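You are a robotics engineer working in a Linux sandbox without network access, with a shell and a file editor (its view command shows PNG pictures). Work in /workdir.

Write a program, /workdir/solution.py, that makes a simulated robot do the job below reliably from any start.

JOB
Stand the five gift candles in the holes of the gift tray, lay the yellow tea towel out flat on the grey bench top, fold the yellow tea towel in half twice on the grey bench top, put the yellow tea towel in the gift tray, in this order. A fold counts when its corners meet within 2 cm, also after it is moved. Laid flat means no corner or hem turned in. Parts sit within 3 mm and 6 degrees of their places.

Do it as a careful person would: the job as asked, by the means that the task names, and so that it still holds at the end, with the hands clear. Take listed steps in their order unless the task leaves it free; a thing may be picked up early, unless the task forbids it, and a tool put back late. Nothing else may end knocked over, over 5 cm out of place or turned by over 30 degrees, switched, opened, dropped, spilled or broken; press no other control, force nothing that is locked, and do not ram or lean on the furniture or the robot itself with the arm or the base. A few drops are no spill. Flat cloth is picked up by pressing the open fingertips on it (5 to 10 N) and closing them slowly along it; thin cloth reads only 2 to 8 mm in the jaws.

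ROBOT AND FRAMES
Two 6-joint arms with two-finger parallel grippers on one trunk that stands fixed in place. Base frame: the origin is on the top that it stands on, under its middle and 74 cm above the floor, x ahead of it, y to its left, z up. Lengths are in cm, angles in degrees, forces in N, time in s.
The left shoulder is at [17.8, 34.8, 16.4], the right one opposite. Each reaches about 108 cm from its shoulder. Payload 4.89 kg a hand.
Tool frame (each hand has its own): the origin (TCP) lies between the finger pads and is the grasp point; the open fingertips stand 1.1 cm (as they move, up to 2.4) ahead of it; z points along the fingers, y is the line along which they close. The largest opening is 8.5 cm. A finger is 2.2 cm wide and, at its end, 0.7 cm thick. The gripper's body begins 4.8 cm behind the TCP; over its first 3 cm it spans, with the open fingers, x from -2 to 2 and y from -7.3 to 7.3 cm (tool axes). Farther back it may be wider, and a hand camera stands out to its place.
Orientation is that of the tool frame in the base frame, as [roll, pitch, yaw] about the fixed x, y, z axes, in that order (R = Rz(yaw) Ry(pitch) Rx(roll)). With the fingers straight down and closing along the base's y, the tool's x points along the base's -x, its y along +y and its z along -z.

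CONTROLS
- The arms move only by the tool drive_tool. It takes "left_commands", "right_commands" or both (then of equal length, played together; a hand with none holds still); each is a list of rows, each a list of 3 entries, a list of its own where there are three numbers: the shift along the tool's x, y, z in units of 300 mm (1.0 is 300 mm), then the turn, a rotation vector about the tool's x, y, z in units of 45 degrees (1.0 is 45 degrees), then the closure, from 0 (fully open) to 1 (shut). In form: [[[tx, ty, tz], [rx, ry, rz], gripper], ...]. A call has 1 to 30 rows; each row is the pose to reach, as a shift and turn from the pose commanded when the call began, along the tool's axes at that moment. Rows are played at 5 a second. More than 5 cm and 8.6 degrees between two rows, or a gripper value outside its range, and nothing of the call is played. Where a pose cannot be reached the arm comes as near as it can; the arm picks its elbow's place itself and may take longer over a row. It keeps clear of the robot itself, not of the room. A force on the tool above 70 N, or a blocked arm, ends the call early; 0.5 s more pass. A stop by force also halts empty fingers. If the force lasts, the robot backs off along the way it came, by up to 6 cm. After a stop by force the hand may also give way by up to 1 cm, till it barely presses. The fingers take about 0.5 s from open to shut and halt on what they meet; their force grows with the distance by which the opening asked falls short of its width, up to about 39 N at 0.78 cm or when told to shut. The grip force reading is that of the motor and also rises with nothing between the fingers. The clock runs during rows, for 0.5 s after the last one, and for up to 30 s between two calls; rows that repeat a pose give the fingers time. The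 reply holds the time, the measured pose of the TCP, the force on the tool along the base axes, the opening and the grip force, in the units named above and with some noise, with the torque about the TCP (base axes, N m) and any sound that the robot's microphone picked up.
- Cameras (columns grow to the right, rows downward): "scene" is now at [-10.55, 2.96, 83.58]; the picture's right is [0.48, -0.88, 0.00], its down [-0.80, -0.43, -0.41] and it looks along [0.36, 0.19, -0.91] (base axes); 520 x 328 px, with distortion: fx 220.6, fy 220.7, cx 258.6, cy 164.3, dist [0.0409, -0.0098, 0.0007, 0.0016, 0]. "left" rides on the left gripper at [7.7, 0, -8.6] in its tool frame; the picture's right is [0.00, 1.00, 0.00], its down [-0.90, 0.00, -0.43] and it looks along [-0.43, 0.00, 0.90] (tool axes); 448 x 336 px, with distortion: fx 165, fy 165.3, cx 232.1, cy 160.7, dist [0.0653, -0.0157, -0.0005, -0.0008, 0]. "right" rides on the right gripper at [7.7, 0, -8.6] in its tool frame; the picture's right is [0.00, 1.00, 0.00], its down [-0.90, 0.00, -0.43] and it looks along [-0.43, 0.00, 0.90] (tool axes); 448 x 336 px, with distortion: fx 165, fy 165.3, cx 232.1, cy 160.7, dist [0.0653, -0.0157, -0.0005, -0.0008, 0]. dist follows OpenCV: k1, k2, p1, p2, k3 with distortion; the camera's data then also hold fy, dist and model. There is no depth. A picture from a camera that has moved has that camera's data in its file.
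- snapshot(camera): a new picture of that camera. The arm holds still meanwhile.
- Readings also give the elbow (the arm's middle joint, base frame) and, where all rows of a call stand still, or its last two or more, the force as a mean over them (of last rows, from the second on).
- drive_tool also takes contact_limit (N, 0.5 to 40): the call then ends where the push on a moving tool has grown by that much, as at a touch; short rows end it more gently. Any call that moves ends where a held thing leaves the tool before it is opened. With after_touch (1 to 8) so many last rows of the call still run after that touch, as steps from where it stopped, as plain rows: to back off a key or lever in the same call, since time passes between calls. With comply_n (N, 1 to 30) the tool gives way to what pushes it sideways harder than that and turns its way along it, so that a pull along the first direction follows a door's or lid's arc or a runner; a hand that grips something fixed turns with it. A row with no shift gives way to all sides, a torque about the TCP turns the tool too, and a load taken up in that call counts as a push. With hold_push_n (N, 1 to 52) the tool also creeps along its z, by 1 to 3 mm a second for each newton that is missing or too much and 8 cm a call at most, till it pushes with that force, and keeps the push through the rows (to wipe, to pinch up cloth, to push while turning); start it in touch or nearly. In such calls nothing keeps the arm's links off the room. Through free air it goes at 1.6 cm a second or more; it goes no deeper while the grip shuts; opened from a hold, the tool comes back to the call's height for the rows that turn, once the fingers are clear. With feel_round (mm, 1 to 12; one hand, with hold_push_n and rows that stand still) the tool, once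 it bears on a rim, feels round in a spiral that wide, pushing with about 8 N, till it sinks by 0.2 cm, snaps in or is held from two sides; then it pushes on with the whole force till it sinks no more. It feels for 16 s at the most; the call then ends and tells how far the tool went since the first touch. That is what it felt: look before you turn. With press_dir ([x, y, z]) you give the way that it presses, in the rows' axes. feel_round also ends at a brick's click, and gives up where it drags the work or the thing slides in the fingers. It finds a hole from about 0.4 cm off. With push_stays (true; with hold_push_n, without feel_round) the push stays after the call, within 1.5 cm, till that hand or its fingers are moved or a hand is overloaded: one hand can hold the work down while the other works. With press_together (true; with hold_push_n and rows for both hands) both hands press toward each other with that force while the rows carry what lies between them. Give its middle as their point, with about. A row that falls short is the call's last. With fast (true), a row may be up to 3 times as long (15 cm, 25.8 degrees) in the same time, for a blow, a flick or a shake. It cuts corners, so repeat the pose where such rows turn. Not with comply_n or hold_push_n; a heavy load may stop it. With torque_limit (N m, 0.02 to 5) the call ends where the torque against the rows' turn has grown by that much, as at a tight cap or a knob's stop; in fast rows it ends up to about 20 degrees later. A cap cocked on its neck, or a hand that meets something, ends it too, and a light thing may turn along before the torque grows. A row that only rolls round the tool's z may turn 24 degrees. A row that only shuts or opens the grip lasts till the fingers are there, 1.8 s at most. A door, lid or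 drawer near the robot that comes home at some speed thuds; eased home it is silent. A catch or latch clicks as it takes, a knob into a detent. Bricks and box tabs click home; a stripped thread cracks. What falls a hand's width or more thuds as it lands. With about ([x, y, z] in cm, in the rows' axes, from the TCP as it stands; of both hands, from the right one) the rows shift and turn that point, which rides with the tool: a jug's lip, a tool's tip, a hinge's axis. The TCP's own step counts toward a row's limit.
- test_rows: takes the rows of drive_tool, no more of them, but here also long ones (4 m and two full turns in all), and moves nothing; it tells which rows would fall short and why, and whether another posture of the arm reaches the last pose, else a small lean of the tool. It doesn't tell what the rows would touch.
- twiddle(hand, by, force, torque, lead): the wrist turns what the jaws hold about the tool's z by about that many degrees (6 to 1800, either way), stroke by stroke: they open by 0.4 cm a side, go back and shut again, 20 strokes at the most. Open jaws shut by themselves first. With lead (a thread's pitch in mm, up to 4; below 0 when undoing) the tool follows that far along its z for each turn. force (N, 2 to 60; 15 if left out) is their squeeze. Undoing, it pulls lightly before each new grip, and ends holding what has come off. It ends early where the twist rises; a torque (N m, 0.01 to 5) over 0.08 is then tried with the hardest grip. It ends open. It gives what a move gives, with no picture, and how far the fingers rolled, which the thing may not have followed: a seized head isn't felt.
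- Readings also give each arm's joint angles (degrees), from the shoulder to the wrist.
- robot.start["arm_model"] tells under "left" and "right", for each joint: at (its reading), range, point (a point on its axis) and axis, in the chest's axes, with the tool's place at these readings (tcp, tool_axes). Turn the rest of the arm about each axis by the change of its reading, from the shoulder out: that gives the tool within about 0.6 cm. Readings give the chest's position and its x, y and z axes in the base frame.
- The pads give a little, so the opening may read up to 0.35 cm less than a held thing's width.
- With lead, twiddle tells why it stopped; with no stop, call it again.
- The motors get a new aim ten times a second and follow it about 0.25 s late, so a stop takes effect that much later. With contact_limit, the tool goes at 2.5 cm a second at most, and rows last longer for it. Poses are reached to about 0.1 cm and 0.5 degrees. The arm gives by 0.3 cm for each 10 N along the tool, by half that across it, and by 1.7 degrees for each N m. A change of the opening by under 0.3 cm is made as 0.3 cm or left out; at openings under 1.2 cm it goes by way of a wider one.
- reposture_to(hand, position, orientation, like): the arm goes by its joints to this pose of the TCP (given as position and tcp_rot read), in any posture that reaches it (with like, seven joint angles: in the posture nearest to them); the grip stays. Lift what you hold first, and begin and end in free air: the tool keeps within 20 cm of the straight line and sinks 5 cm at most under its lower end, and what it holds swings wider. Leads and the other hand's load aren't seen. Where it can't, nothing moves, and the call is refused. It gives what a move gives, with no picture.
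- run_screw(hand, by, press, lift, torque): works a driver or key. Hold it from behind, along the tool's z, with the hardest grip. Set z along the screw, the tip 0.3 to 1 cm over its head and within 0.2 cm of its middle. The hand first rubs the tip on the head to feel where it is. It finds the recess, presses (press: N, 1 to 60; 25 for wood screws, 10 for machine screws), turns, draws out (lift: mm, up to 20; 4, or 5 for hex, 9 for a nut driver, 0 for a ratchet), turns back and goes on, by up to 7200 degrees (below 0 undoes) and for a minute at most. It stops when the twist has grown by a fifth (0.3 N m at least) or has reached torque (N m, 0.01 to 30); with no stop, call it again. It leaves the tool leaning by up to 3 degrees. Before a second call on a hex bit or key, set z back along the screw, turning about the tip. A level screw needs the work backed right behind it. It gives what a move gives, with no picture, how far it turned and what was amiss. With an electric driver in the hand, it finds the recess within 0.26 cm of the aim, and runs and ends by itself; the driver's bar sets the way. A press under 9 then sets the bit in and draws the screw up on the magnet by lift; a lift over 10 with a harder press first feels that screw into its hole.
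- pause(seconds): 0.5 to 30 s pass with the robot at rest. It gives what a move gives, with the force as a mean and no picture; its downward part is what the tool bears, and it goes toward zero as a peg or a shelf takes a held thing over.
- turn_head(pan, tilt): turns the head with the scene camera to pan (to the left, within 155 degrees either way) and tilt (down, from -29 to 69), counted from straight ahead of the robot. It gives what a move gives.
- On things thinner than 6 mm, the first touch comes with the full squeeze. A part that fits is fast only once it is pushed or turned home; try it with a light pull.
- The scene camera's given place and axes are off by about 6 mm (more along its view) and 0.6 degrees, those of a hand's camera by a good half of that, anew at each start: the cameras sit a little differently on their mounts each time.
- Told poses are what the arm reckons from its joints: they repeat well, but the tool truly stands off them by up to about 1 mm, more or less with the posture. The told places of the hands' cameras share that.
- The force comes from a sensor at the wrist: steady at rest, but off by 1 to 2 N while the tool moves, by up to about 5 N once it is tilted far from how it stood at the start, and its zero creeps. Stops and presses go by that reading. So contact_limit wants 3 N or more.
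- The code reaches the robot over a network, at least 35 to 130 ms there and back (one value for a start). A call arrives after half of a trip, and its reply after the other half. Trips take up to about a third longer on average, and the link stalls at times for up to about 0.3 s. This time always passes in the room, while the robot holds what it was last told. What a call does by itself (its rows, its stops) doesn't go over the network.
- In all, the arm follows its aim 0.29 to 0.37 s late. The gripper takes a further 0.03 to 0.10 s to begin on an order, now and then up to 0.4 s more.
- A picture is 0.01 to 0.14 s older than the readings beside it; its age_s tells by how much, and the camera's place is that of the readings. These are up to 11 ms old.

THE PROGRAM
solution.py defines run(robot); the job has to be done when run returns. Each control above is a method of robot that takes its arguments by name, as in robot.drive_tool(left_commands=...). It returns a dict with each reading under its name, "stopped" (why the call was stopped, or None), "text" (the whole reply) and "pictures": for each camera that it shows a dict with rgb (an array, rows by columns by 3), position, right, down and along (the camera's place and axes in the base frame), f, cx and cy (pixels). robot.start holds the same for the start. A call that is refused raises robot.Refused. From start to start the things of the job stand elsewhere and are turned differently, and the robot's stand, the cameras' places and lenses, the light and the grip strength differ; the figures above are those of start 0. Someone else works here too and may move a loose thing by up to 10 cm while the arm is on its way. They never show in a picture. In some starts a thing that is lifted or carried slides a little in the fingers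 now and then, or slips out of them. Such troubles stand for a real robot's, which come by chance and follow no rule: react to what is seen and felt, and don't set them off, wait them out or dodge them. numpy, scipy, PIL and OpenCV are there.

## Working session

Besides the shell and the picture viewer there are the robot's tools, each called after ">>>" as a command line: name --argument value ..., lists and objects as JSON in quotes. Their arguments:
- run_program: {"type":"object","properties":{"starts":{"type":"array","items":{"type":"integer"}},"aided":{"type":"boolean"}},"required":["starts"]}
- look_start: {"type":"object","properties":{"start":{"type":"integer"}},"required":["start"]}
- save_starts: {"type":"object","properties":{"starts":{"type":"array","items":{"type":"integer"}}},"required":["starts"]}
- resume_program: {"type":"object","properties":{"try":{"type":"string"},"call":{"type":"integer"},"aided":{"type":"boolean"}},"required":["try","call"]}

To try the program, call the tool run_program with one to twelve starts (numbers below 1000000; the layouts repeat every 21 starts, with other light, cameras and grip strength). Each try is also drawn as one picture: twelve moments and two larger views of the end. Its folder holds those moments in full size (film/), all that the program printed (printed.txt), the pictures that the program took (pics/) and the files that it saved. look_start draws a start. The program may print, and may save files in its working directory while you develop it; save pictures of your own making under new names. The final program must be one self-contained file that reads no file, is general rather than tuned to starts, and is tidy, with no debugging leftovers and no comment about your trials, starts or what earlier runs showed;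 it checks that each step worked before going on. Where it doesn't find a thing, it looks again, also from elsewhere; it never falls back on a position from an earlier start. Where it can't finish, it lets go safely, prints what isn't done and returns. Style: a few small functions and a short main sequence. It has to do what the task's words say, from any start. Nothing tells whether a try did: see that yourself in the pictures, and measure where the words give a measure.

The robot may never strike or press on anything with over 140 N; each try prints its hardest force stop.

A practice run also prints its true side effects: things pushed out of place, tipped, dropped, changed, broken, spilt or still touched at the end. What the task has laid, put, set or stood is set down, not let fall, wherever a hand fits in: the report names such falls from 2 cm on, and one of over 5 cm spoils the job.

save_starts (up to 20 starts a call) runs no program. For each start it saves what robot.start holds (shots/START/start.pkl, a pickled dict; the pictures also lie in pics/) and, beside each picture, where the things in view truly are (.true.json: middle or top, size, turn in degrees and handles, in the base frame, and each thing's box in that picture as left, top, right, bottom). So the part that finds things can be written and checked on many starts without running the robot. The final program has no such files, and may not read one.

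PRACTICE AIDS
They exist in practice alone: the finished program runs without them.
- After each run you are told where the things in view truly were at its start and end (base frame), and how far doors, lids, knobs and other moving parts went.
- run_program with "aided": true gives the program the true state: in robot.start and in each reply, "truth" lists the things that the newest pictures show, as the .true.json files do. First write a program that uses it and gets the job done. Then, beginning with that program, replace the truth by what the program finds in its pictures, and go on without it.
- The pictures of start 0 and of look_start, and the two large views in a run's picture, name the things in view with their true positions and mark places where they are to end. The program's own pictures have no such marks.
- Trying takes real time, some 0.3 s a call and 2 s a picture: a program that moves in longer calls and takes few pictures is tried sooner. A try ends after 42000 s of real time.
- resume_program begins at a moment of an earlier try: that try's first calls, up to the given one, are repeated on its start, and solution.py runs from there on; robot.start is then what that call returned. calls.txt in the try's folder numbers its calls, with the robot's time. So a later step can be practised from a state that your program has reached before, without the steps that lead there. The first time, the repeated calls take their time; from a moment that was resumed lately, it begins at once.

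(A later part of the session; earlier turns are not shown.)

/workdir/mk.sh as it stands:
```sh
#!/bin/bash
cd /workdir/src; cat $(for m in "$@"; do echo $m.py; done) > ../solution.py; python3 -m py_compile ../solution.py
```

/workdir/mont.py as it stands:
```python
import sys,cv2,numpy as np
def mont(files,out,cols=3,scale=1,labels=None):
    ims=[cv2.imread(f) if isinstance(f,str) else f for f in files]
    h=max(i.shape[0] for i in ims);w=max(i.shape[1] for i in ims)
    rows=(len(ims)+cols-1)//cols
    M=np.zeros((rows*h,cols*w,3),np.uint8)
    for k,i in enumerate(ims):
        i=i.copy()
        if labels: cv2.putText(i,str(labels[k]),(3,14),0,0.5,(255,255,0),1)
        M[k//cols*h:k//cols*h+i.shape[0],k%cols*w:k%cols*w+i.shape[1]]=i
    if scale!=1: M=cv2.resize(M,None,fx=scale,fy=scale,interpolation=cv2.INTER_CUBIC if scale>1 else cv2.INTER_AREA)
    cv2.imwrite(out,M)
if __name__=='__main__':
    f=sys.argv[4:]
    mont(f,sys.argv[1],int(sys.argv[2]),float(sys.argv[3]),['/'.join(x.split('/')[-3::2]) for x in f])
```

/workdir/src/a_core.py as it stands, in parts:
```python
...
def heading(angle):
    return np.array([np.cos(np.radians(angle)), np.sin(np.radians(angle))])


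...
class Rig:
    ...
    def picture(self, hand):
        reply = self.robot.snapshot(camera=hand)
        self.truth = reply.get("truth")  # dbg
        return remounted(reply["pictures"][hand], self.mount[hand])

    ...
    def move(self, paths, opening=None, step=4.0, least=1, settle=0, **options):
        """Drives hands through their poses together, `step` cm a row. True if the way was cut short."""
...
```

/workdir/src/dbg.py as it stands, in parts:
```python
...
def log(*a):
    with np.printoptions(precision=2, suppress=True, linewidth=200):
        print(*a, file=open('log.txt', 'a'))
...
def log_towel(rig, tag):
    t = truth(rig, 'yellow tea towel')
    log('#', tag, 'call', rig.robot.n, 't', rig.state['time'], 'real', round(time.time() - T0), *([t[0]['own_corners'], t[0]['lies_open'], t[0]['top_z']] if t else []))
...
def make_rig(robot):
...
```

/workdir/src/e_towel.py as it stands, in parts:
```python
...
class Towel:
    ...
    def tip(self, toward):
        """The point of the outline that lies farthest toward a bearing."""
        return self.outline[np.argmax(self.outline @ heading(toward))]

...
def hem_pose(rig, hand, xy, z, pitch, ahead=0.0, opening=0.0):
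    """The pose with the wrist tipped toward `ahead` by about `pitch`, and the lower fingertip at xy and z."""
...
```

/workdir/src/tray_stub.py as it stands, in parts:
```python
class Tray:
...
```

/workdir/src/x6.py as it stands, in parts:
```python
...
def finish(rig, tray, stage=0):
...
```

```bash
cd /workdir && cat src/e_towel.py
```

```text
# ---------------------------------------------------------------- seeing the towel

TOWEL_LENGTH, TOWEL_WIDTH = 49.6, 34.6
LANE = -15.7        # y of the middle of the strip of bench between the tray and the right arm
NEAR_LIMIT = 5.2    # x of the towel's near hem when it just clears the robot
OVERHANG = 2.5      # how far an edge stands out over the bench's front to be taken by its faces
INSET = 1.6         # how far from the side a corner is held


class Towel:
    """The towel's outline in one picture, or the part of it that lies around a place."""

    def __init__(self, picture, tray, around=None):
        self.view = view = TopView(picture, 0.2)
        red, green, blue = np.moveaxis(view.balanced(), -1, 0)
        self.yellowness = (green - blue) / (green + 0.03)
        yellow = (self.yellowness > 0.26) & (green > 0.55 * red) & (green < 1.1 * red)
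        yellow &= ~view.covered_by(tray.box(0.5)) & (view.xy[..., 0] < BENCH_FRONT + 12)
        if around is not None:
            yellow &= norm(view.xy - around, axis=-1) < 7
        yellow = cv2.morphologyEx(yellow.astype(np.uint8), cv2.MORPH_OPEN, disc(1))
        labels, count = ndimage.label(cv2.morphologyEx(yellow, cv2.MORPH_CLOSE, disc(1.4 * view.SCALE)))
        sizes = ndimage.sum(yellow, labels, range(1, count + 1))
        if count == 0 or sizes.max() < 5 * view.SCALE ** 2:
            raise Failed("the towel is not in view")
        self.mask = ndimage.binary_fill_holes(labels == 1 + sizes.argmax())
        self.area, self.middle = self.mask.sum() / view.SCALE ** 2, view.xy[self.mask].mean(0)
        cells = cv2.findContours(self.mask.astype(np.uint8), cv2.RETR_EXTERNAL, cv2.CHAIN_APPROX_NONE)[0][0][:, 0]
        self.outline = view.xy[cells[:, 1], cells[:, 0]]
        slope = np.tensordot([1, 1j], np.gradient(self.yellowness), 1)
        inside = ndimage.distance_transform_edt(self.mask) > view.SCALE
        self.skew = wrap(np.angle(np.sum(slope[inside] ** 2), deg=True) / 2, 90)
        self.far, self.near = (np.array([self.corner(self.skew + a), self.corner(self.skew - a)]) for a in (45, 135))

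    def tip(self, toward):
        """The point of the outline that lies farthest toward a bearing."""
        return self.outline[np.argmax(self.outline @ heading(toward))]

    def corner(self, toward):
        """The square corner that points toward a bearing."""
        near = self.outline[norm(self.outline - self.tip(toward), axis=1) < 3.5]
        return sum(np.max(near @ heading(a)) * heading(a) for a in (toward - 45, toward + 45))

    def misfit(self, length, width):
        """How far the outline is from a whole rectangle of this length along x and this width."""
        sides = [*(norm(self.far - self.near, axis=1) - length),
                 *(norm(np.diff([self.far, self.near], axis=1), axis=2)[:, 0] - width)]
        blunt = [norm(self.outline - corner, axis=1).min() for corner in (*self.far, *self.near)]
        log("misfit", np.array(sides), np.array(blunt), (self.area - length * width) / (length + width))  # dbg
        return np.abs([*sides, *blunt, (self.area - length * width) / (length + width)]).max()

    def covers(self, xy):
        return sample(self.mask, self.view.cells(xy)[None, None]).item() > 0.5

    def edge_from(self, toward, sense):
        """Points of the outline with their outward bearings, going round from a tip; sense 1 is clockwise."""
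        start = np.argmax(self.outline @ heading(toward))
        points = self.outline[(start - sense * np.arange(len(self.outline) // 2)) % len(self.outline)]
        return [(a, bearing(b - a) + 90 * sense) for a, b in zip(points[5::3], points[30::3])]


def park(rig, *hands):
    places = {"left": (46, 24), "right": (46, -52)}
    rig.move({hand: [rig.stance(hand, at_height(rig.pose(hand), max(rig.pose(hand)[2], 14))),
                     pose_at(places[hand], 22)] for hand in hands})


def look_down(rig, hand, xy, height):
    """A picture with the hand's camera straight above xy."""
    rig.move({hand: rig.stance(hand, pose_at(np.add(xy, (3.3, 0)), height - 11, 0, (25, 0)))}, FULL_OPENING)
    return rig.picture(hand)


def survey_towel(rig, tray):
    park(rig, "left")
    towel = Towel(look_down(rig, "right", (50, LANE), 54), tray)
    show_towel(rig, towel, "survey", *towel.far, *towel.near)  # dbg
    return towel


# ---------------------------------------------------------------- sliding the towel

def finger_reach(opening):
    return 2.4 - 1.3 * (opening / FULL_OPENING) ** 2.6


def skimming(pose, opening, gap):
    """The pose raised or lowered so that its lowest fingertip is `gap` above the bench."""
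    return at_height(pose, gap + abs(tool_axes(pose)[2]) @ [1.1, opening / 2 + 0.7, finger_reach(opening)])


def press_on(rig, poses):
    """Sets the fingertips down on what lies under them."""
    rig.move({hand: skimming(pose, rig.opening[hand], 0.9) for hand, pose in poses.items()}, step=2)
    rig.move({hand: rig.pose(hand) for hand in poses}, least=7, hold_push_n=7)


def slide(rig, places, pivot, *steps):
    """Moves the cloth under the fingertips; a step is (where the pivot goes, how far the cloth is turned by then)."""
    stops = np.array([[*pivot, 0]] + [[*xy, turn] for xy, turn in steps])
    stops = np.concatenate([np.linspace(a, b, 2 + int(abs(b - a)[2] / 15)) for a, b in zip(stops, stops[1:])])
    paths = {}
    for hand, place in places.items():
        arm = place - pivot
        paths[hand] = np.array([pose_at(xy + norm(arm) * heading(bearing(arm) + turn), 2, turn - stops[-1, 2] / 2)
                                for *xy, turn in stops])
        paths[hand][:, 3] = max(rig.stance(hand, pose, [0])[3] for pose in paths[hand])
    rig.move({hand: rig.stance(hand, at_height(path[0], 11)) for hand, path in paths.items()}, 6)
    press_on(rig, {hand: path[0] for hand, path in paths.items()})
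    rig.move({hand: path[1:] + rig.pose(hand) - path[0] for hand, path in paths.items()}, step=0.6, hold_push_n=8)
    rig.move({hand: rig.stance(hand, shifted(rig.pose(hand), 6 * UP)) for hand in paths})


def pull_in(rig, tray):
    """Slides the towel square onto the bench, with the fingertips off its middle as far as the turn needs."""
    for _ in range(4):
        towel = survey_towel(rig, tray)
        hem, out = towel.near.mean(0), towel.tip(0)[0] - BENCH_FRONT
        if out < 0.2 or out < 1.2 and hem[0] < NEAR_LIMIT + 0.7:
            break
        goal, turn, inward = np.array([NEAR_LIMIT, LANE]), -towel.skew, 7
        if towel.area < 800 or abs(turn) > 20 or hem[0] < NEAR_LIMIT + 0.7:
            hem, turn, inward = towel.middle, 0, 0
            goal = np.array([hem[0] - 9, LANE])
        aside = np.clip(4.5 * turn / norm(goal - hem), -11, 11)
        hand = "right" if aside > -2 else "left"
        if hand == "left":
            park(rig, "right")
        slide(rig, {hand: hem + inward * heading(-turn) + aside * heading(90 - turn)}, hem, (goal, turn))
    return towel


def push_out(rig, tray):
    """Slides the towel until its far edge stands out over the bench's front."""
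    for _ in range(4):
        towel = survey_towel(rig, tray)
        left, right = towel.far
        if abs(towel.far[:, 0] - BENCH_FRONT - OVERHANG).max() < 0.6 and abs(left[1] + 1.5) < 4.5:
            return towel
        goal = (BENCH_FRONT + OVERHANG + 0.1, np.clip(left[1], -2, 1.5))
        slide(rig, {"left": left - (8, 3), "right": right - (8, -3)}, left, (goal, 90 - bearing(left - right)))
    raise Failed("the towel does not slide to the bench's edge")


def turn_folded(rig, towel):
    """Gives the once folded towel a quarter turn."""
    slide(rig, {"left": towel.middle + (-8, 11), "right": towel.middle + (8, -11)}, towel.middle,
          ((38, -19), -20), ((38, -19), -50), ((BENCH_FRONT + OVERHANG - TOWEL_WIDTH / 2, -13), -90 - towel.skew))


# ---------------------------------------------------------------- holding the towel

def hem_pose(rig, hand, xy, z, pitch, ahead=0.0, opening=0.0):
    """The pose with the wrist tipped toward `ahead` by about `pitch`, and the lower fingertip at xy and z."""
    for more in (0, 8, -8, 16, -16, 24, -24, 32, -32, 40):
        pose = pose_at(xy, z, ahead - 90 * SIDE[hand], (pitch + more) * heading(ahead))
        _, across, along = tool_axes(pose).T
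        pose = shifted(pose, -SIDE[hand] * opening / 2 * across - finger_reach(opening) * along)
        if rig.margin(hand, pose) > 0.3:
            return pose
    raise Failed(f"the {hand} hand can't hold the towel at {np.round(xy)}")


def fingertips(rig):
    return np.array([rig.pose(hand)[:3] + finger_reach(0) * tool_axes(rig.pose(hand))[:, 2] for hand in HANDS])


def span_of(rig):
    return norm(np.subtract(*fingertips(rig)))


def carry(rig, paths, step, **options):
    if rig.move(paths, step=step, **options) and not options or min(map(rig.width, paths)) < 0.08:
        raise Failed("the towel is not in the fingers")
    if step < 1.6 and len(paths) > 1: rig.picture("right"); log_towel(rig, "carry")  # dbg


def carry_edge(rig, origin, steps, ahead=0.0, span=None, step=1.5, **options):
    """Moves both hands side by side, facing `ahead`; a step is (way ahead from the origin, height, pitch)."""
    aside = (span or span_of(rig)) / 2 * heading(ahead + 90)
    carry(rig, {hand: [hem_pose(rig, hand, origin + way * heading(ahead) + SIDE[hand] * aside, z, pitch, ahead)
                       for way, z, pitch in steps] for hand in HANDS}, step, **options)


def slip_out(rig, ahead, *shifts):
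    """Lifts the upper fingers and draws the lower ones away; a shift is (way ahead, way up)."""
    tips = dict(zip(HANDS, fingertips(rig)))
    pitch = {hand: rig.pose(hand)[3:5] @ heading(ahead) for hand in HANDS}
    rig.move({hand: [hem_pose(rig, hand, tip[:2] + way * heading(ahead), tip[2] + up, pitch[hand], ahead, 3)
                     for way, up in ((0, 0), *shifts)] for hand, tip in tips.items()}, 3, step=1.2, least=4)
    rig.picture("right"); log_towel(rig, "slip_out")  # dbg


def take_far_edge(rig, tray):
    """Takes the far corners by their faces, from outside the bench; gives the length of cloth in the jaws."""
    corners = dict(zip(HANDS, push_out(rig, tray).far))

    def poses(*places, opening=7):
        return {hand: [hem_pose(rig, hand, (BENCH_FRONT + out, corner[1] - INSET * SIDE[hand]), z, 50, 0, opening)
                       for out, z in places] for hand, corner in corners.items()}

    rig.move(poses((2, 9), (5.5, 2)), 7)
    for hand, corner in corners.items():
        near = Towel(rig.picture(hand), tray, corner)
        corners[hand] = near.corner(45 * SIDE[hand])
        show_towel(rig, near, "hem", corners[hand])  # dbg
        if norm(corners[hand] - corner) > 2:
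            raise Failed("the towel's corner is not where it was")
    rig.move(poses((5.5, -3.5), (1, -3.5), (0.8, -1.5), (0.7, 0.3)), step=1.2)
    rig.move(poses((0.5, 0.3), opening=0), 0, least=12, settle=1)
    log("widths", [rig.width(hand) for hand in HANDS])  # dbg
    return (corners["left"][0] + corners["right"][0]) / 2 - BENCH_FRONT - 1.1


def hang(rig, xy, length, clearance=1.5):
    """Lifts the held edge until the cloth hangs still above xy."""
    carry_edge(rig, fingertips(rig).mean(0)[:2], [(0, 6, 40)], step=2.5)
    carry_edge(rig, xy, [(0, length - 8, 0)], step=2.5)
    carry_edge(rig, xy, [(0, length + clearance, 0)], step=0.8)
    rig.pause(1.5)


def lay_down(rig, landing, length, ahead=0.0, floor=0.0, pitch=50):
    """Lowers the hanging cloth while moving ahead, so that it lies flat from the landing place on."""
    steps = (0, length + 1.5, 0), (2, length, 0), (8, length - 4, 10), (length - 2, 6, pitch), (length, 1.1, pitch)
    carry_edge(rig, landing, np.add(steps, (0, floor, 0)), ahead)


# ---------------------------------------------------------------- spreading the towel

def pinch_pose(rig, hand, tray, towel, toward):
    """The first place along the edge from a tip with room for one finger on the cloth and one beside it."""
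    for place, outward in towel.edge_from(toward, SIDE[hand]):
        inner, outer = place - 3.6 * heading(outward), place + heading(outward)
        if towel.covers(inner) and inner[0] < BENCH_FRONT - 2.5 and min(map(tray.distance, (inner, outer))) > 2:
            yaw = wrap(outward, 360 if abs(wrap(outward)) < 115 else 180) - 90 * SIDE[hand]
            for lean in (0, 15, -15, 30, -30):
                pose = pose_at((inner + outer) / 2, 2.5, yaw, lean * heading(yaw))
                if rig.margin(hand, pose) > 0.5:
                    return place, pose, inner - outer
    raise Failed(f"the {hand} hand can't get at the towel's edge")


def pinch_tip(rig, hand, tray, towel, toward):
    """Holds the cloth down with one finger and scoops its edge up with the other."""
    place, pose, stroke = pinch_pose(rig, hand, tray, towel, toward)
    rig.move({hand: rig.stance(hand, at_height(pose, 11))}, norm(stroke))
    near = Towel(rig.picture(hand), tray, place)
    moved = min(near.outline - place, key=norm)
    show_towel(rig, near, "near", place, place + moved)  # dbg
    if norm(moved) > 2.5:
        raise Failed("the towel's edge is not where it was")
    press_on(rig, {hand: shifted(pose, moved)})
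    rig.move({hand: shifted(rig.pose(hand), stroke / 2)}, 0, least=14, settle=2, hold_push_n=7)
    log("pinch", hand, rig.pose(hand), "->", rig.width(hand))  # dbg
    carry(rig, {hand: shifted(rig.pose(hand), 0.6 * UP)}, 1)


def stretch(rig):
    """Lifts the towel clear of the bench and draws it taut between the hands; gives their distance."""
    carry_edge(rig, (40, LANE), [(2, 18, 0), (0, 51, 0)], span=span_of(rig) - 1, step=3)
    carry_edge(rig, (40, LANE), [(0, 51, 0)], span=58, step=0.5, contact_limit=3.5)
    log("span", span_of(rig))  # dbg
    return span_of(rig) - 1


def drag_on(rig, span):
    """Lowers the towel in front of the bench and draws it on over the edge, which strokes it open."""
    end = np.interp(span, (34, 44), (21, 26))
    steps = (62, 51, 0), (62, 20, 0), (48, 14, 0), (32, 8, 0)
    carry_edge(rig, (0, max(LANE, span / 2 - 39)), steps, span=span, step=2.5)
    carry_edge(rig, (end, LANE), [(4, 7, 0), (0, 1.5, 0)], span=min(span, 36), step=2.5)
    slip_out(rig, 0, (-2.5, 0), (1, 2), (1, 8))


def spread_towel(rig, tray):
    for attempt in range(4):
        towel = pull_in(rig, tray)
        if towel.misfit(TOWEL_LENGTH, TOWEL_WIDTH) < 1.2:
            return
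        if towel.area > 1300 and norm(np.subtract(*towel.far)) > TOWEL_WIDTH - 4:
            length = TOWEL_LENGTH - take_far_edge(rig, tray)
            hang(rig, (22, LANE), length)
        else:
            for hand, toward in (("right", -45), ("left", 45)) if attempt else (("right", -20), ("left", 90)):
                pinch_tip(rig, hand, tray, towel, toward)
            span, length = stretch(rig), TOWEL_LENGTH - 3.5
            if not 29 < span < 35:
                drag_on(rig, span)
                continue
            carry_edge(rig, (22, LANE), [(0, 51, 0)], span=span)
        lay_down(rig, (22, LANE), length, pitch=20)
        slip_out(rig, 0, (3, 2), (0, 8))
    raise Failed("the towel does not lie flat")


# ---------------------------------------------------------------- folding the towel

def fold(rig, tray, length):
    """Takes up the far edge, lays the lower half down toward the robot and the upper half back on it."""
    held = take_far_edge(rig, tray)
    hem, radius = np.array([51, fingertips(rig)[:, 1].mean()]), length / 2 - held - 0.4
    hang(rig, hem, length - held)
    arc = [(*(radius * heading(angle) - (length / 2, -0.2)), pitch)
           for angle, pitch in ((95, 10), (78, 10), (60, 10), (42, 32), (25, 50))]
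    carry_edge(rig, hem, [(-2, length - held, 0), (-9, length - held - 5, 0), *arc[:3]], step=1.2)
    expected = [hem + (0, SIDE[hand] * (span_of(rig) / 2 + INSET)) for hand in HANDS]
    near = [Towel(rig.picture(hand), tray, place) for hand, place in zip(HANDS, expected)]
    left, right = near[0].corner(45), near[1].corner(-45)
    show_towel(rig, near[0], "under", left); show_towel(rig, near[1], "under", right)  # dbg
    ahead = bearing(left - right) - 90
    carry_edge(rig, (left + right) / 2, [*arc[3:], (-held - 0.3, 1.4, 50)], ahead, step=1.2)
    slip_out(rig, ahead, (4, 0), (4, 7))


def put_in_tray(rig, tray):
    length = TOWEL_WIDTH / 2 - take_far_edge(rig, tray)
    ahead = wrap(tray.yaw + 45, 180) - 45
    landing = tray.points([-2.9, 0, 0])[:2] - 10.3 * heading(ahead)
    hang(rig, (46, fingertips(rig)[:, 1].mean()), length, 8)
    carry_edge(rig, (42, 3), [(0, length + 8, 0)], ahead / 2)
    carry_edge(rig, landing, [(2, length + 8, 0), (1, length + 2.5, 0)], ahead)
    lay_down(rig, landing, length, ahead, 0.5, 28)
    slip_out(rig, ahead, (2.2, 0.8), (2.5, 9))
```

```bash
cd /workdir && python3 - <<'E'
s=open('src/e_towel.py').read()
old=s[s.index('    rig.move({hand: [hem_pose(rig, hand, tip[:2] + way'):s.index('    rig.picture("right"); log_towel(rig, "slip_out")')]
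new='''    for part in ([(0, 0)], shifts):
        rig.move({hand: [hem_pose(rig, hand, tip[:2] + way * heading(ahead), tip[2] + up, pitch[hand], ahead, 3)
                         for way, up in part] for hand, tip in tips.items()}, 3, step=1.2, least=4)
'''
s=s.replace(old,new)
open('src/e_towel.py','w').write(s)
E
cat > src/x7.py <<'E'
def run(robot):
    rig = make_rig(robot); tray = Tray((34, 20), 90)
    try:
        finish(rig, tray, 1)
    except Failed as e:
        log('FAILED', e); rig.picture('right'); log_towel(rig, 'end')
E
./mk.sh a_core dbg b_vision tray_stub e_towel x6 x7; sed -n 38,46p runs/021_start3/calls.txt | cut -c1-150; cat lq.sh lg.py sv.py zp.py off.py
```

```text
38 82.4 s drive_tool
39 87.1 s drive_tool
40 88.4 s drive_tool
41 89.4 s drive_tool
42 92.9 s drive_tool
43 92.9 s snapshot
44 95.6 s drive_tool
45 97.3 s drive_tool
46 99.3 s drive_tool
#!/bin/bash
for r in "$@"; do echo "== $r"; grep -v '^   \. \|^   ! ' runs/$r/log.txt | sed 's/ real [0-9]*//; s/, /,/g' | cut -c1-190; done
import sys,re
f=sys.argv[1]; a=int(sys.argv[2]) if len(sys.argv)>2 else 0; b=int(sys.argv[3]) if len(sys.argv)>3 else 9999
n=0
for l in open(f'runs/{f}/log.txt'):
    m=re.match(r'   \. (\d+) t=(\S+) (\w+) \[(.*?)\] F \[(.*?)\] w (\S+) (\S+)',l)
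    if m:
        n=int(m[1]); p=[float(x) for x in m[4].split()]
        l=f"{n} {float(m[2]):.0f}s {m[3][0]} {p[0]:.1f},{p[1]:.1f},{p[2]:.2f} {p[3]:.0f},{p[4]:.0f},{p[5]:.0f} F{m[5].replace(' ','')} w{m[6]} {m[7]}\n"
    if a<=n<=b and not l.startswith('   ! '): print(l[:220].strip())
import sys,glob
from mont import mont
f=[x for r in sys.argv[3:] for x in sorted(glob.glob(f'runs/{r}' if r.endswith('png') else f'runs/{r}/d0*.png'))]
mont(f,'v/a.png',int(sys.argv[1]),float(sys.argv[2]),[x.split('start')[1][:-4] for x in f])
import sys
from PIL import Image
run=sys.argv[1]; box=tuple(map(int,sys.argv[2].split(','))); sc=float(sys.argv[3]); cols=int(sys.argv[4]); fs=sys.argv[5:]
import glob
al=sorted(glob.glob(f'runs/{run}/pics/*.png'))
w,h=int((box[2]-box[0])*sc),int((box[3]-box[1])*sc)
W=Image.new('RGB',(cols*w,-(-len(fs)//cols)*h))
for i,f in enumerate(fs):
    W.paste(Image.open(al[int(f)]).crop(box).resize((w,h),Image.LANCZOS),((i%cols)*w,(i//cols)*h))
W.save('v/a.png')
import pickle, sys, types
def load(*mods):
    m = types.ModuleType('sol'); src = ''.join(open(f'/workdir/src/{x}.py').read() for x in mods)
    exec(compile(src, 'sol', 'exec'), m.__dict__); return m
class Fake:
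    def __init__(self, s=0): self.start = pickle.load(open(f'/workdir/shots/{s}/start.pkl', 'rb'))
def things(s):
    import json
    seen = {}
    for c in ('scene', 'left', 'right'):
        for t in json.load(open(f'/workdir/shots/{s}/pics/000_{c}.true.json'))['things']:
            t.pop('box', None); seen[json.dumps(t)] = t
    return list(seen.values())
```

>>> resume_program --try "021_start3" --call 43 --aided true

```text
start 3: the program ran to its end; ended at 306 s after 107 calls; force stops 0; side effects: none; picture: runs/022_start3/film.png
truly, at the start (base frame, cm): gift tray middle [29.6, 10.3, 1.5], turned 60.0 degrees; gift candle middle [50.9, 46.9, 3.5], turned 97.0 degrees; gift candle middle [44.4, 37.1, 1.9], turned 2.0 degrees; gift candle middle [37.8, 53.0, 1.9], turned 4.0 degrees; gift candle middle [32.2, 36.6, 1.9], turned -173.0 degrees; gift candle middle [17.4, 30.1, 1.9], turned 87.0 degrees; yellow tea towel middle [35.5, -19.3, 2.1], its own corners [[24.1, -24.9, 0.1], [31.1, -18.0, 0.1], [35.5, -11.6, 4.8], [52.5, -25.9, 0.2]], 24% lying open; grey bench top top [15.7, -10.4, 0.0], turned -90.0 degrees; gift tray top [28.2, 7.7, 0.5], turned 60.0 degrees; tealight pack middle [49.2, -46.8, 1.0], turned 93.0 degrees; birthday candle pack middle [41.4, -46.8, 0.9], turned 93.0 degrees; matchbox middle [33.8, -46.8, 0.8], turned 93.0 degrees; green mailer right inner wall middle [39.5, -58.6, 0.2], turned to 0.0 degrees (shut 90.0, open 0.0); green mailer right front ear middle [48.6, -66.7, 0.2], turned to -0.0 degrees (shut 90.0, open 0.0); green mailer right wall top middle [39.5, -62.1, 0.2], turned to 0.0 degrees (shut 90.0, open 0.0)
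truly, at the end (base frame, cm): gift tray middle [34.0, 20.0, 1.5], turned 90.0 degrees; gift candle middle [50.9, 46.9, 3.5], turned 97.0 degrees; gift candle middle [44.4, 37.5, 1.9], turned 0.0 degrees; gift candle middle [37.8, 53.0, 1.9], turned 4.0 degrees; gift candle middle [32.2, 37.6, 1.9], turned 180.0 degrees; gift candle middle [15.4, 31.4, 1.9], turned 86.0 degrees; yellow tea towel middle [34.1, 25.3, 2.7], its own corners [[27.3, 21.6, 0.7], [20.6, 24.3, 3.0], [22.3, 23.3, 2.2], [24.7, 24.2, 3.8]], 19% lying open; grey bench top top [15.7, -10.4, 0.0], turned -90.0 degrees; gift tray top [34.0, 17.1, 0.5], turned 90.0 degrees; candle board middle [37.4, 45.3, 0.5], turned 97.0 degrees
truly, parts that move: green mailer right inner wall turns from 90 (shut) to 0 (open) degrees: 0 at the start, 0 to 0 on the way, 0 at the end; green mailer right front ear turns from 90 (shut) to 0 (open) degrees: -0 at the start, -0 to -0 on the way, -0 at the end; green mailer right wall top turns from 90 (shut) to 0 (open) degrees: 0 at the start, 0 to 0 on the way, 0 at the end; green mailer right outer wall turns from 90 (shut) to 0 (open) degrees: -0 at the start, -0 to -0 on the way, -0 at the end; green mailer right back ear turns from 90 (shut) to 0 (open) degrees: 0 at the start, 0 to 0 on the way, 0 at the end; green mailer right lid wing turns from 90 (shut) to 0 (open) degrees: 0 at the start, 0 to 0 on the way, 0 at the end
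```

```bash
cd /workdir && ./lq.sh 022_start3 && python3 sv.py 5 0.8 022_start3
```

```text
== 022_start3
# survey call 3 t 94.8 [[56.9,-30.9,0.3],[56.0,2.8,0.1],[7.1,2.7,0.5],[7.7,-31.3,1.2]] 1.0 1.2
  area 1750 [56.4  3.4] [ 56.4 -31.2] [5.8 3.4] [  5.2 -31.8]
# survey call 11 t 109.1 [[57.7,-32.7,-0.6],[57.3,1.2,-0.4],[8.7,2.2,0.4],[8.5,-31.6,1.2]] 0.99 1.2
  area 1722 [57.31  1.91] [ 56.98 -33.03] [7.69 2.9 ] [  6.15 -31.78]
# hem call 13 t 113.7 [[57.7,-32.7,-0.6],[57.3,1.2,-0.4],[8.7,2.2,0.4],[8.5,-31.6,1.2]] 0.99 1.2
  area 36 [58.6  1.8]
# hem call 14 t 113.7 [[57.7,-32.7,-0.6],[57.3,1.2,-0.4],[8.7,2.2,0.4],[8.5,-31.6,1.2]] 0.99 1.2
  area 47 [ 58.2 -33.2]
widths [0.2,0.2]
# carry call 20 t 128.3 [[51.0,-32.3,51.4],[51.0,0.9,51.2],[53.0,1.3,1.5],[49.2,-32.3,2.1]] 0.07 51.4
# carry call 24 t 141.0 [[37.8,-32.3,21.9],[37.8,1.1,21.7],[49.5,1.7,0.1],[48.1,-32.3,0.1]] 0.46 21.9
# under call 26 t 141.0 [[37.8,-32.4,21.9],[37.8,1.1,21.7],[49.5,1.7,0.1],[48.1,-32.3,0.1]] 0.46 21.9
  area 38 [51.4  2. ]
# under call 26 t 141.0 [[37.8,-32.4,21.9],[37.8,1.1,21.7],[49.5,1.7,0.1],[48.1,-32.3,0.1]] 0.46 21.9
  area 26 [ 50.  -32.8]
# carry call 28 t 146.3 [[49.5,-32.1,3.2],[50.7,1.3,3.2],[49.5,1.7,0.1],[48.4,-32.4,0.1]] 0.44 3.2
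# slip_out call 31 t 150.5 [[50.7,-32.1,0.7],[52.1,1.8,0.1],[49.5,1.7,0.1],[48.8,-32.4,0.1]] 0.45 2.0
STAGE fold1 31
# survey call 34 t 158.5 [[50.7,-32.1,0.7],[52.1,1.8,0.1],[49.5,1.7,0.1],[48.8,-32.4,0.1]] 0.45 2.0
  area 802 [52.1   2.93] [ 50.18 -32.49] [28.08  3.63] [ 28.77 -32.38]
misfit [-0.77 -3.39  0.87  1.42] [0.89 0.34 0.39 0.45] -0.9380471380471385
   !! stopped in row 2 (left hand): the held thing left the tool; the commanded pose is now the measured one
# survey call 43 t 184.4 [[22.5,-24.7,0.4],[56.9,-24.9,0.1],[56.7,-22.2,0.1],[22.2,-23.0,0.1]] 0.45 1.9
  area 791 [56.48 -1.36] [ 57.15 -25.06] [20.34 -3.43] [ 21.42 -24.66]
# survey call 51 t 198.1 [[23.1,-24.4,0.4],[57.2,-25.2,0.1],[57.1,-22.4,0.1],[22.8,-22.7,0.1]] 0.47 1.9
  area 797 [57.39 -1.34] [ 57.46 -25.14] [21.18 -2.82] [ 22.01 -24.23]
# hem call 53 t 202.7 [[23.1,-24.4,0.4],[57.2,-25.2,0.1],[57.1,-22.4,0.1],[22.8,-22.7,0.1]] 0.47 1.9
  area 10 [58.  -1.8]
# hem call 54 t 202.7 [[23.1,-24.4,0.4],[57.2,-25.2,0.1],[57.1,-22.4,0.1],[22.8,-22.7,0.1]] 0.47 1.9
  area 42 [ 57.6 -25.6]
widths [0.29,0.33]
# carry call 60 t 216.3 [[50.7,-26.5,2.3],[51.0,-25.1,36.6],[51.1,-22.2,36.4],[53.6,-22.5,1.8]] 0.06 36.9
# carry call 64 t 226.3 [[47.1,-26.5,0.1],[41.5,-25.2,15.5],[41.7,-22.2,15.3],[48.7,-21.6,2.7]] 0.25 15.8
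# under call 66 t 226.3 [[47.1,-26.5,0.1],[41.5,-25.2,15.5],[41.6,-22.2,15.3],[48.7,-21.6,2.7]] 0.25 15.8
  area 13 [48.4 -2.4]
# under call 66 t 226.3 [[47.1,-26.5,0.1],[41.5,-25.2,15.5],[41.6,-22.2,15.3],[48.7,-21.6,2.7]] 0.25 15.8
  area 23 [ 48. -27.]
# carry call 68 t 230.1 [[47.1,-26.5,0.1],[47.7,-26.1,2.9],[47.6,-23.2,2.6],[48.8,-22.0,2.3]] 0.25 3.1
# slip_out call 71 t 234.3 [[46.6,-26.8,0.1],[48.6,-26.7,0.3],[48.8,-23.9,0.3],[50.2,-24.1,0.5]] 0.26 3.1
STAGE fold2 71
# survey call 74 t 242.3 [[46.6,-26.8,0.1],[48.6,-26.7,0.3],[48.8,-23.9,0.3],[50.2,-24.1,0.5]] 0.26 3.1
  area 455 [53.31 -2.53] [ 48.86 -27.64] [35.06  0.67] [ 30.29 -24.07]
misfit [1.23 1.6  0.71 0.4 ] [1.26 1.63 0.58 0.84] 0.6223277909738715
# survey call 77 t 244.3 [[46.6,-26.8,0.1],[48.6,-26.7,0.3],[48.8,-23.9,0.3],[50.2,-24.1,0.5]] 0.26 3.1
  area 457 [53.31 -2.53] [ 48.75 -27.62] [35.06  0.68] [ 30.34 -24.08]
# survey call 85 t 260.8 [[55.4,-27.3,0.1],[57.4,-26.8,0.0],[56.8,-23.7,0.4],[58.1,-23.6,0.3]] 0.26 2.6
  area 459 [57.68 -2.14] [ 57.44 -27.58] [39.11 -2.24] [ 39.23 -27.65]
# hem call 87 t 265.4 [[55.4,-27.3,0.1],[57.4,-26.8,0.0],[56.8,-23.7,0.4],[58.1,-23.6,0.3]] 0.26 2.6
  area 35 [58.4 -3. ]
# hem call 88 t 265.4 [[55.4,-27.3,0.1],[57.4,-26.8,0.0],[56.8,-23.7,0.4],[58.1,-23.6,0.3]] 0.26 2.6
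  area 33 [ 57.8 -27.6]
widths [0.36,0.4]
# carry call 94 t 280.9 [[50.3,-21.5,7.4],[45.9,-27.2,25.9],[46.1,-23.9,25.6],[46.6,-23.3,26.3]] 0.14 26.3
# carry call 97 t 287.1 [[41.0,-4.5,7.1],[33.6,-5.3,25.8],[36.0,-3.3,25.5],[36.8,-3.1,26.1]] 0.14 26.1
   !! right hand out of reach,approached as far as the arm can: row 22 (row 22: the arm would meet the other arm; short by 1.0 cm and 1.0 degrees)
# carry call 99 t 292.4 [[28.5,20.6,6.6],[22.7,24.5,25.8],[25.7,24.4,25.5],[26.4,24.0,26.0]] 0.13 26.1
   !! right hand out of reach,approached as far as the arm can: row 2 (row 2: the arm would meet the other arm; short by 1.1 cm and 0.0 degrees)
# carry call 101 t 294.4 [[28.0,21.0,4.8],[22.5,25.1,24.4],[25.6,25.0,24.1],[26.2,24.6,24.7]] 0.14 24.7
   !! right hand out of reach,approached as far as the arm can: row 4 (row 4: the arm would meet the other arm; short by 0.4 cm and 0.0 degrees)
# slip_out call 104 t 298.7 [[27.3,21.6,0.7],[20.6,24.3,3.0],[22.3,23.3,2.2],[24.7,24.2,3.8]] 0.19 7.0
   !! right hand out of reach,approached as far as the arm can: row 3 (row 3: the arm would meet the other arm; short by 2.0 cm and 0.0 degrees)
# STAGE tray call 107 t 305.9 [[27.3,21.6,0.7],[20.6,24.3,3.0],[22.3,23.3,2.2],[24.7,24.2,3.8]] 0.19 7.0
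tray [34.0,20.0,1.5] 90.0
```

View /workdir/v/a.png

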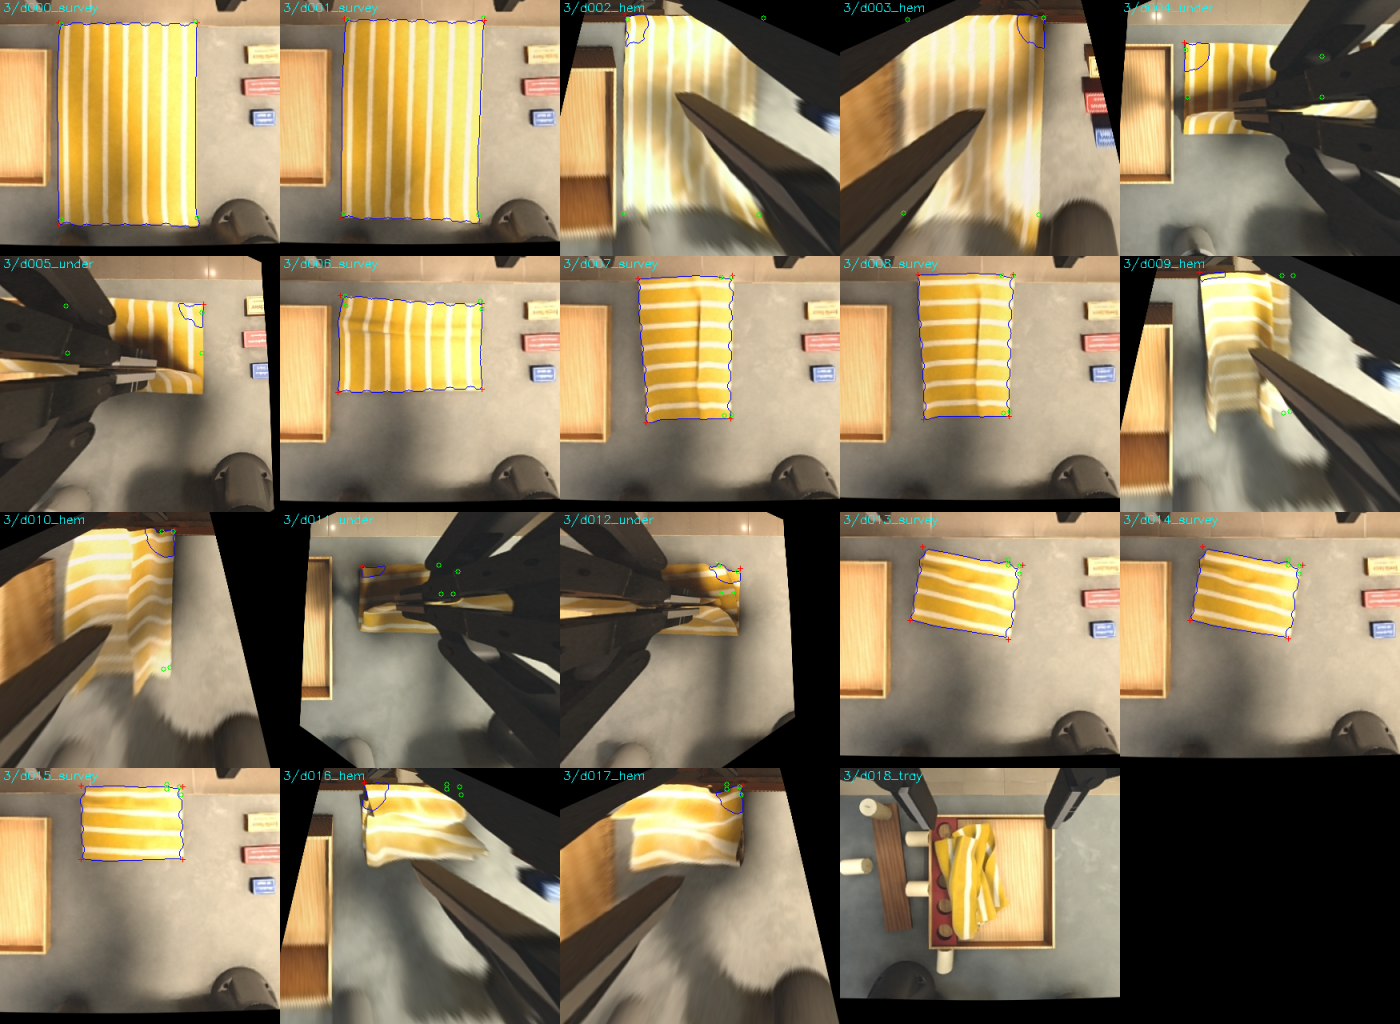

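```bash
cd /workdir && cat dry.py; cat /tmp/t.py; python3 lg.py 022_start3 96 107; grep -h -B3 "other arm" runs/021_start*/log.txt | cut -c1-170 | head -30
```

```text
"""Kinematic dry run of towel moves with canned vision."""
import sys, os; sys.path.insert(0,'/workdir'); sys.path.insert(0,'/workdir/src')
import off, cam, numpy as np
from scipy.spatial.transform import Rotation as R
class Kin(off.Fake):
    class Refused(Exception): pass
    def __init__(s, n=4):
        super().__init__(n); s.st = dict(s.start, stopped=None, text='time')
    def drive_tool(s, **k):
        for h in ('left','right'):
            rows = k.get(h+'_commands')
            if not rows: continue
            A = R.from_euler('xyz', s.st[h+'_tcp_rot'], degrees=True); pt, pr = np.zeros(3), R.identity()
            assert len(rows) <= 30
            for t, r, g in rows:
                t, r = np.array(t)*30, R.from_rotvec(np.array(r)*45, degrees=True)
                assert np.linalg.norm(t-pt) <= 5 and np.degrees((pr.inv()*r).magnitude()) <= 8.6
                pt, pr = t, r
            s.st = dict(s.st, **{h+'_position': s.st[h+'_position']+A.apply(t), h+'_tcp_rot': (A*r).as_euler('xyz', degrees=True), h+'_width': max(0.2, 8.5*(1-g))})
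            n = len(rows)
        s.st['time'] = round(s.st['time'] + n/5 + 0.8, 1)
        return s.st
    def pause(s, seconds): return s.st
    def snapshot(s, camera): return dict(s.st, pictures={camera: cam.load('/workdir/runs/018_start4/pics/118_right.png')})
import sys,os; sys.path.insert(0,'/workdir'); os.chdir('/tmp')
from dry import *
m=off.load('a_core','dbg','b_vision','tray_stub','e_towel'); 
if os.path.exists('log.txt'): os.remove('log.txt')
rig=m.make_rig(Kin()); tray=m.Tray((29.7,19.4),92)
m.park(rig,'right'); t=m.survey_towel(rig,tray); print(t.misfit(49.3,34.3), t.skew)
m.pull_in(rig,tray)
m.pinch_tip(rig,'right',tray,t,-45); m.pinch_tip(rig,'left',tray,t,100)
m.stretch(rig)
for sp in (22,32,45,57): m.drag_on(rig,sp)
l=49.3-m.take_far_edge(rig,tray); m.hang(rig,(22,m.LANE),l); m.lay_down(rig,(22,m.LANE),l,pitch=20); m.slip_out(rig,0,(3,2),(0,8))
m.fold(rig,tray,49.3); t.middle=np.array([39,-16]); m.turn_folded(rig,t)
for yaw in (90,0): m.put_in_tray(rig,m.Tray((34,20),yaw))
96 287s l 49.6,10.6,25.67 -0,0,-135 F0.1,-0.9,-0.3 w0.29 38.0
96 287s r 34.5,-4.6,25.60 -0,-0,45 F0.7,0.1,-0.4 w0.33 37.6
# carry call 97 t 287.1 real 883 [[41.0, -4.5, 7.1], [33.6, -5.3, 25.8], [36.0, -3.3, 25.5], [36.8, -3.1, 26.1]] 0.14 26.1
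98 292s l 44.7,24.7,25.63 -0,-16,-180 F-0.2,0.6,-0.1 w0.29 38.1
98 292s r 23.7,24.5,25.60 0,0,2 F0.8,-0.6,-0.5 w0.33 38.0
!! right hand out of reach, approached as far as the arm can: row 22 (row 22: the arm would meet the other arm; short by 1.0 cm and 1.0 degrees)
# carry call 99 t 292.4 real 916 [[28.5, 20.6, 6.6], [22.7, 24.5, 25.8], [25.7, 24.4, 25.5], [26.4, 24.0, 26.0]] 0.13 26.1
100 294s l 44.7,25.5,23.22 -0,-16,-180 F0.1,0.0,0.0 w0.29 37.7
100 294s r 23.6,25.1,24.22 0,0,1 F0.7,-0.1,-0.4 w0.33 37.9
!! right hand out of reach, approached as far as the arm can: row 2 (row 2: the arm would meet the other arm; short by 1.1 cm and 0.0 degrees)
# carry call 101 t 294.4 real 929 [[28.0, 21.0, 4.8], [22.5, 25.1, 24.4], [25.6, 25.0, 24.1], [26.2, 24.6, 24.7]] 0.14 24.7
102 296s l 44.7,27.0,23.52 -0,-16,-180 F0.1,0.1,-0.3 w2.96 0.0
102 296s r 23.5,26.3,24.24 0,0,0 F0.4,0.5,-0.1 w2.96 0.1
!! right hand out of reach, approached as far as the arm can: row 4 (row 4: the arm would meet the other arm; short by 0.4 cm and 0.0 degrees)
103 299s l 44.6,24.4,32.55 -0,-16,-180 F0.4,0.4,-0.4 w2.96 0.0
103 299s r 23.6,24.1,33.10 -0,0,0 F1.0,0.5,-0.1 w2.96 0.1
# slip_out call 104 t 298.7 real 939 [[27.3, 21.6, 0.7], [20.6, 24.3, 3.0], [22.3, 23.3, 2.2], [24.7, 24.2, 3.8]] 0.19 7.0
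105 300s r 25.1,18.7,32.37 -0,-0,0 F0.6,0.6,-0.2 w2.96 0.1
!! right hand out of reach, approached as far as the arm can: row 3 (row 3: the arm would meet the other arm; short by 2.0 cm and 0.0 degrees)
106 306s l 43.4,20.0,29.07 25,0,0 F1.0,0.4,0.0 w8.52 0.1
# STAGE tray call 107 t 305.9 real 945 [[27.3, 21.6, 0.7], [20.6, 24.3, 3.0], [22.3, 23.3, 2.2], [24.7, 24.2, 3.8]] 0.19 7.0
tray [34.0, 20.0, 1.5] 90.0
  area 1443 [55.14  0.27] [ 55.63 -29.17] [ 5.53 -1.01] [  6.41 -30.42]
   . 114 t=258.6 right [ 45.94 -51.92  21.94   0.2   -0.4    0.1 ] F [-0.8, 0.9, 0.0] w 8.52 0.0
   . 115 t=262.1 left [ 17.87 -15.27  12.65  -0.     0.     0.5 ] F [0.0, 0.2, -0.2] w 5.64 0.1
   !! left hand out of reach, approached as far as the arm can: row 13 (row 13: the arm would meet the other arm; short by 0.5 cm and 0.0 degrees)
   . 116 t=263.7 left [ 17.9  -15.26  12.66  -0.     0.1    0.6 ] F [-0.1, 0.6, -0.1] w 6.04 0.2
   !! left hand out of reach, approached as far as the arm can: row 1 (row 1: the arm would meet the other arm; short by 1.7 cm and 0.0 degrees)
--
   . 118 t=267.1 left [ 17.41 -15.43  10.43   0.     0.1   -0.  ] F [0.3, 0.4, 0.3] w 6.04 0.1
   !! left hand out of reach, approached as far as the arm can: row 2 (row 2: the arm would meet the robot's body; short by 0.4 cm and 1.0 degrees)
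   . 119 t=268.0 left [ 17.41 -15.43  10.44  -0.     0.1    0.1 ] F [0.6, 0.2, 0.0] w 6.04 0.0
   !! left hand out of reach, approached as far as the arm can: row 1 (row 1: the arm would meet the other arm; short by 3.0 cm and 0.0 degrees)
   . 120 t=269.0 left [ 17.41 -15.43  10.44  -0.     0.1    0.1 ] F [0.5, -0.2, 0.5] w 6.04 0.1
   !! left hand out of reach, approached as far as the arm can: row 1 (row 1: the arm would meet the other arm; short by 3.6 cm and 0.0 degrees)
   . 121 t=269.9 right [ 46.06 -51.62  22.15   0.3   -0.2    0.1 ] F [-0.4, -0.5, -0.5] w 8.52 0.0
   !! right hand out of reach, approached as far as the arm can: row 1 (row 1: the arm would meet the other arm; short by 3.5 cm and 2.0 degrees)
# survey call 122 t 269.9 real 617 [[56.0, -26.8, 0.5], [55.5, 0.4, 0.1], [6.3, -0.9, 1.0], [9.1, -30.0, 2.5]] 0.89 2.5
  area 389 [55.   -8.59] [ 56.02 -29.78] [ 28.56 -21.65] [ 28.6  -30.26]
   . 123 t=271.8 right [ 46.06 -51.63  22.14   0.3   -0.2    0.1 ] F [-0.6, -0.2, -0.3] w 8.24 0.0
   !! right hand out of reach, approached as far as the arm can: row 1 (row 1: the arm would meet the other arm; short by 3.9 cm and 0.0 degrees)
   . 124 t=272.7 right [ 46.06 -51.63  22.14   0.3   -0.2    0.1 ] F [-0.8, -0.5, -0.5] w 6.04 0.1
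   !! right hand out of reach, approached as far as the arm can: row 1 (row 1: the arm would meet the other arm; short by 1.9 cm and 0.0 degrees)
--
   . 126 t=276.1 right [ 45.4  -51.14  20.06   0.3   -0.2    0.1 ] F [-0.8, -0.4, -0.8] w 6.04 0.1
   !! right hand out of reach, approached as far as the arm can: row 2 (row 2: the arm would meet the robot's body; short by 0.5 cm and 0.0 degrees)
   . 127 t=277.0 right [ 45.41 -51.15  20.06   0.3   -0.2    0.1 ] F [-0.6, -0.3, -0.3] w 6.04 0.0
   !! right hand out of reach, approached as far as the arm can: row 1 (row 1: the arm would meet the other arm; short by 3.0 cm and 0.0 degrees)
   . 128 t=278.0 left [ 17.41 -15.43  10.44  -0.     0.1    0.1 ] F [0.0, 0.2, 0.0] w 6.04 0.1
   !! left hand out of reach, approached as far as the arm can: row 1 (row 1: the arm would meet the other arm; short by 3.6 cm and 0.0 degrees)
   . 129 t=279.6 right [ 45.41 -51.15  20.05   0.3   -0.2    0.1 ] F [-0.6, -0.5, -1.0] w 6.32 0.1
   !! right hand out of reach, approached as far as the arm can: row 1 (row 1: the arm would meet the other arm; short by 3.9 cm and 2.0 degrees)
```

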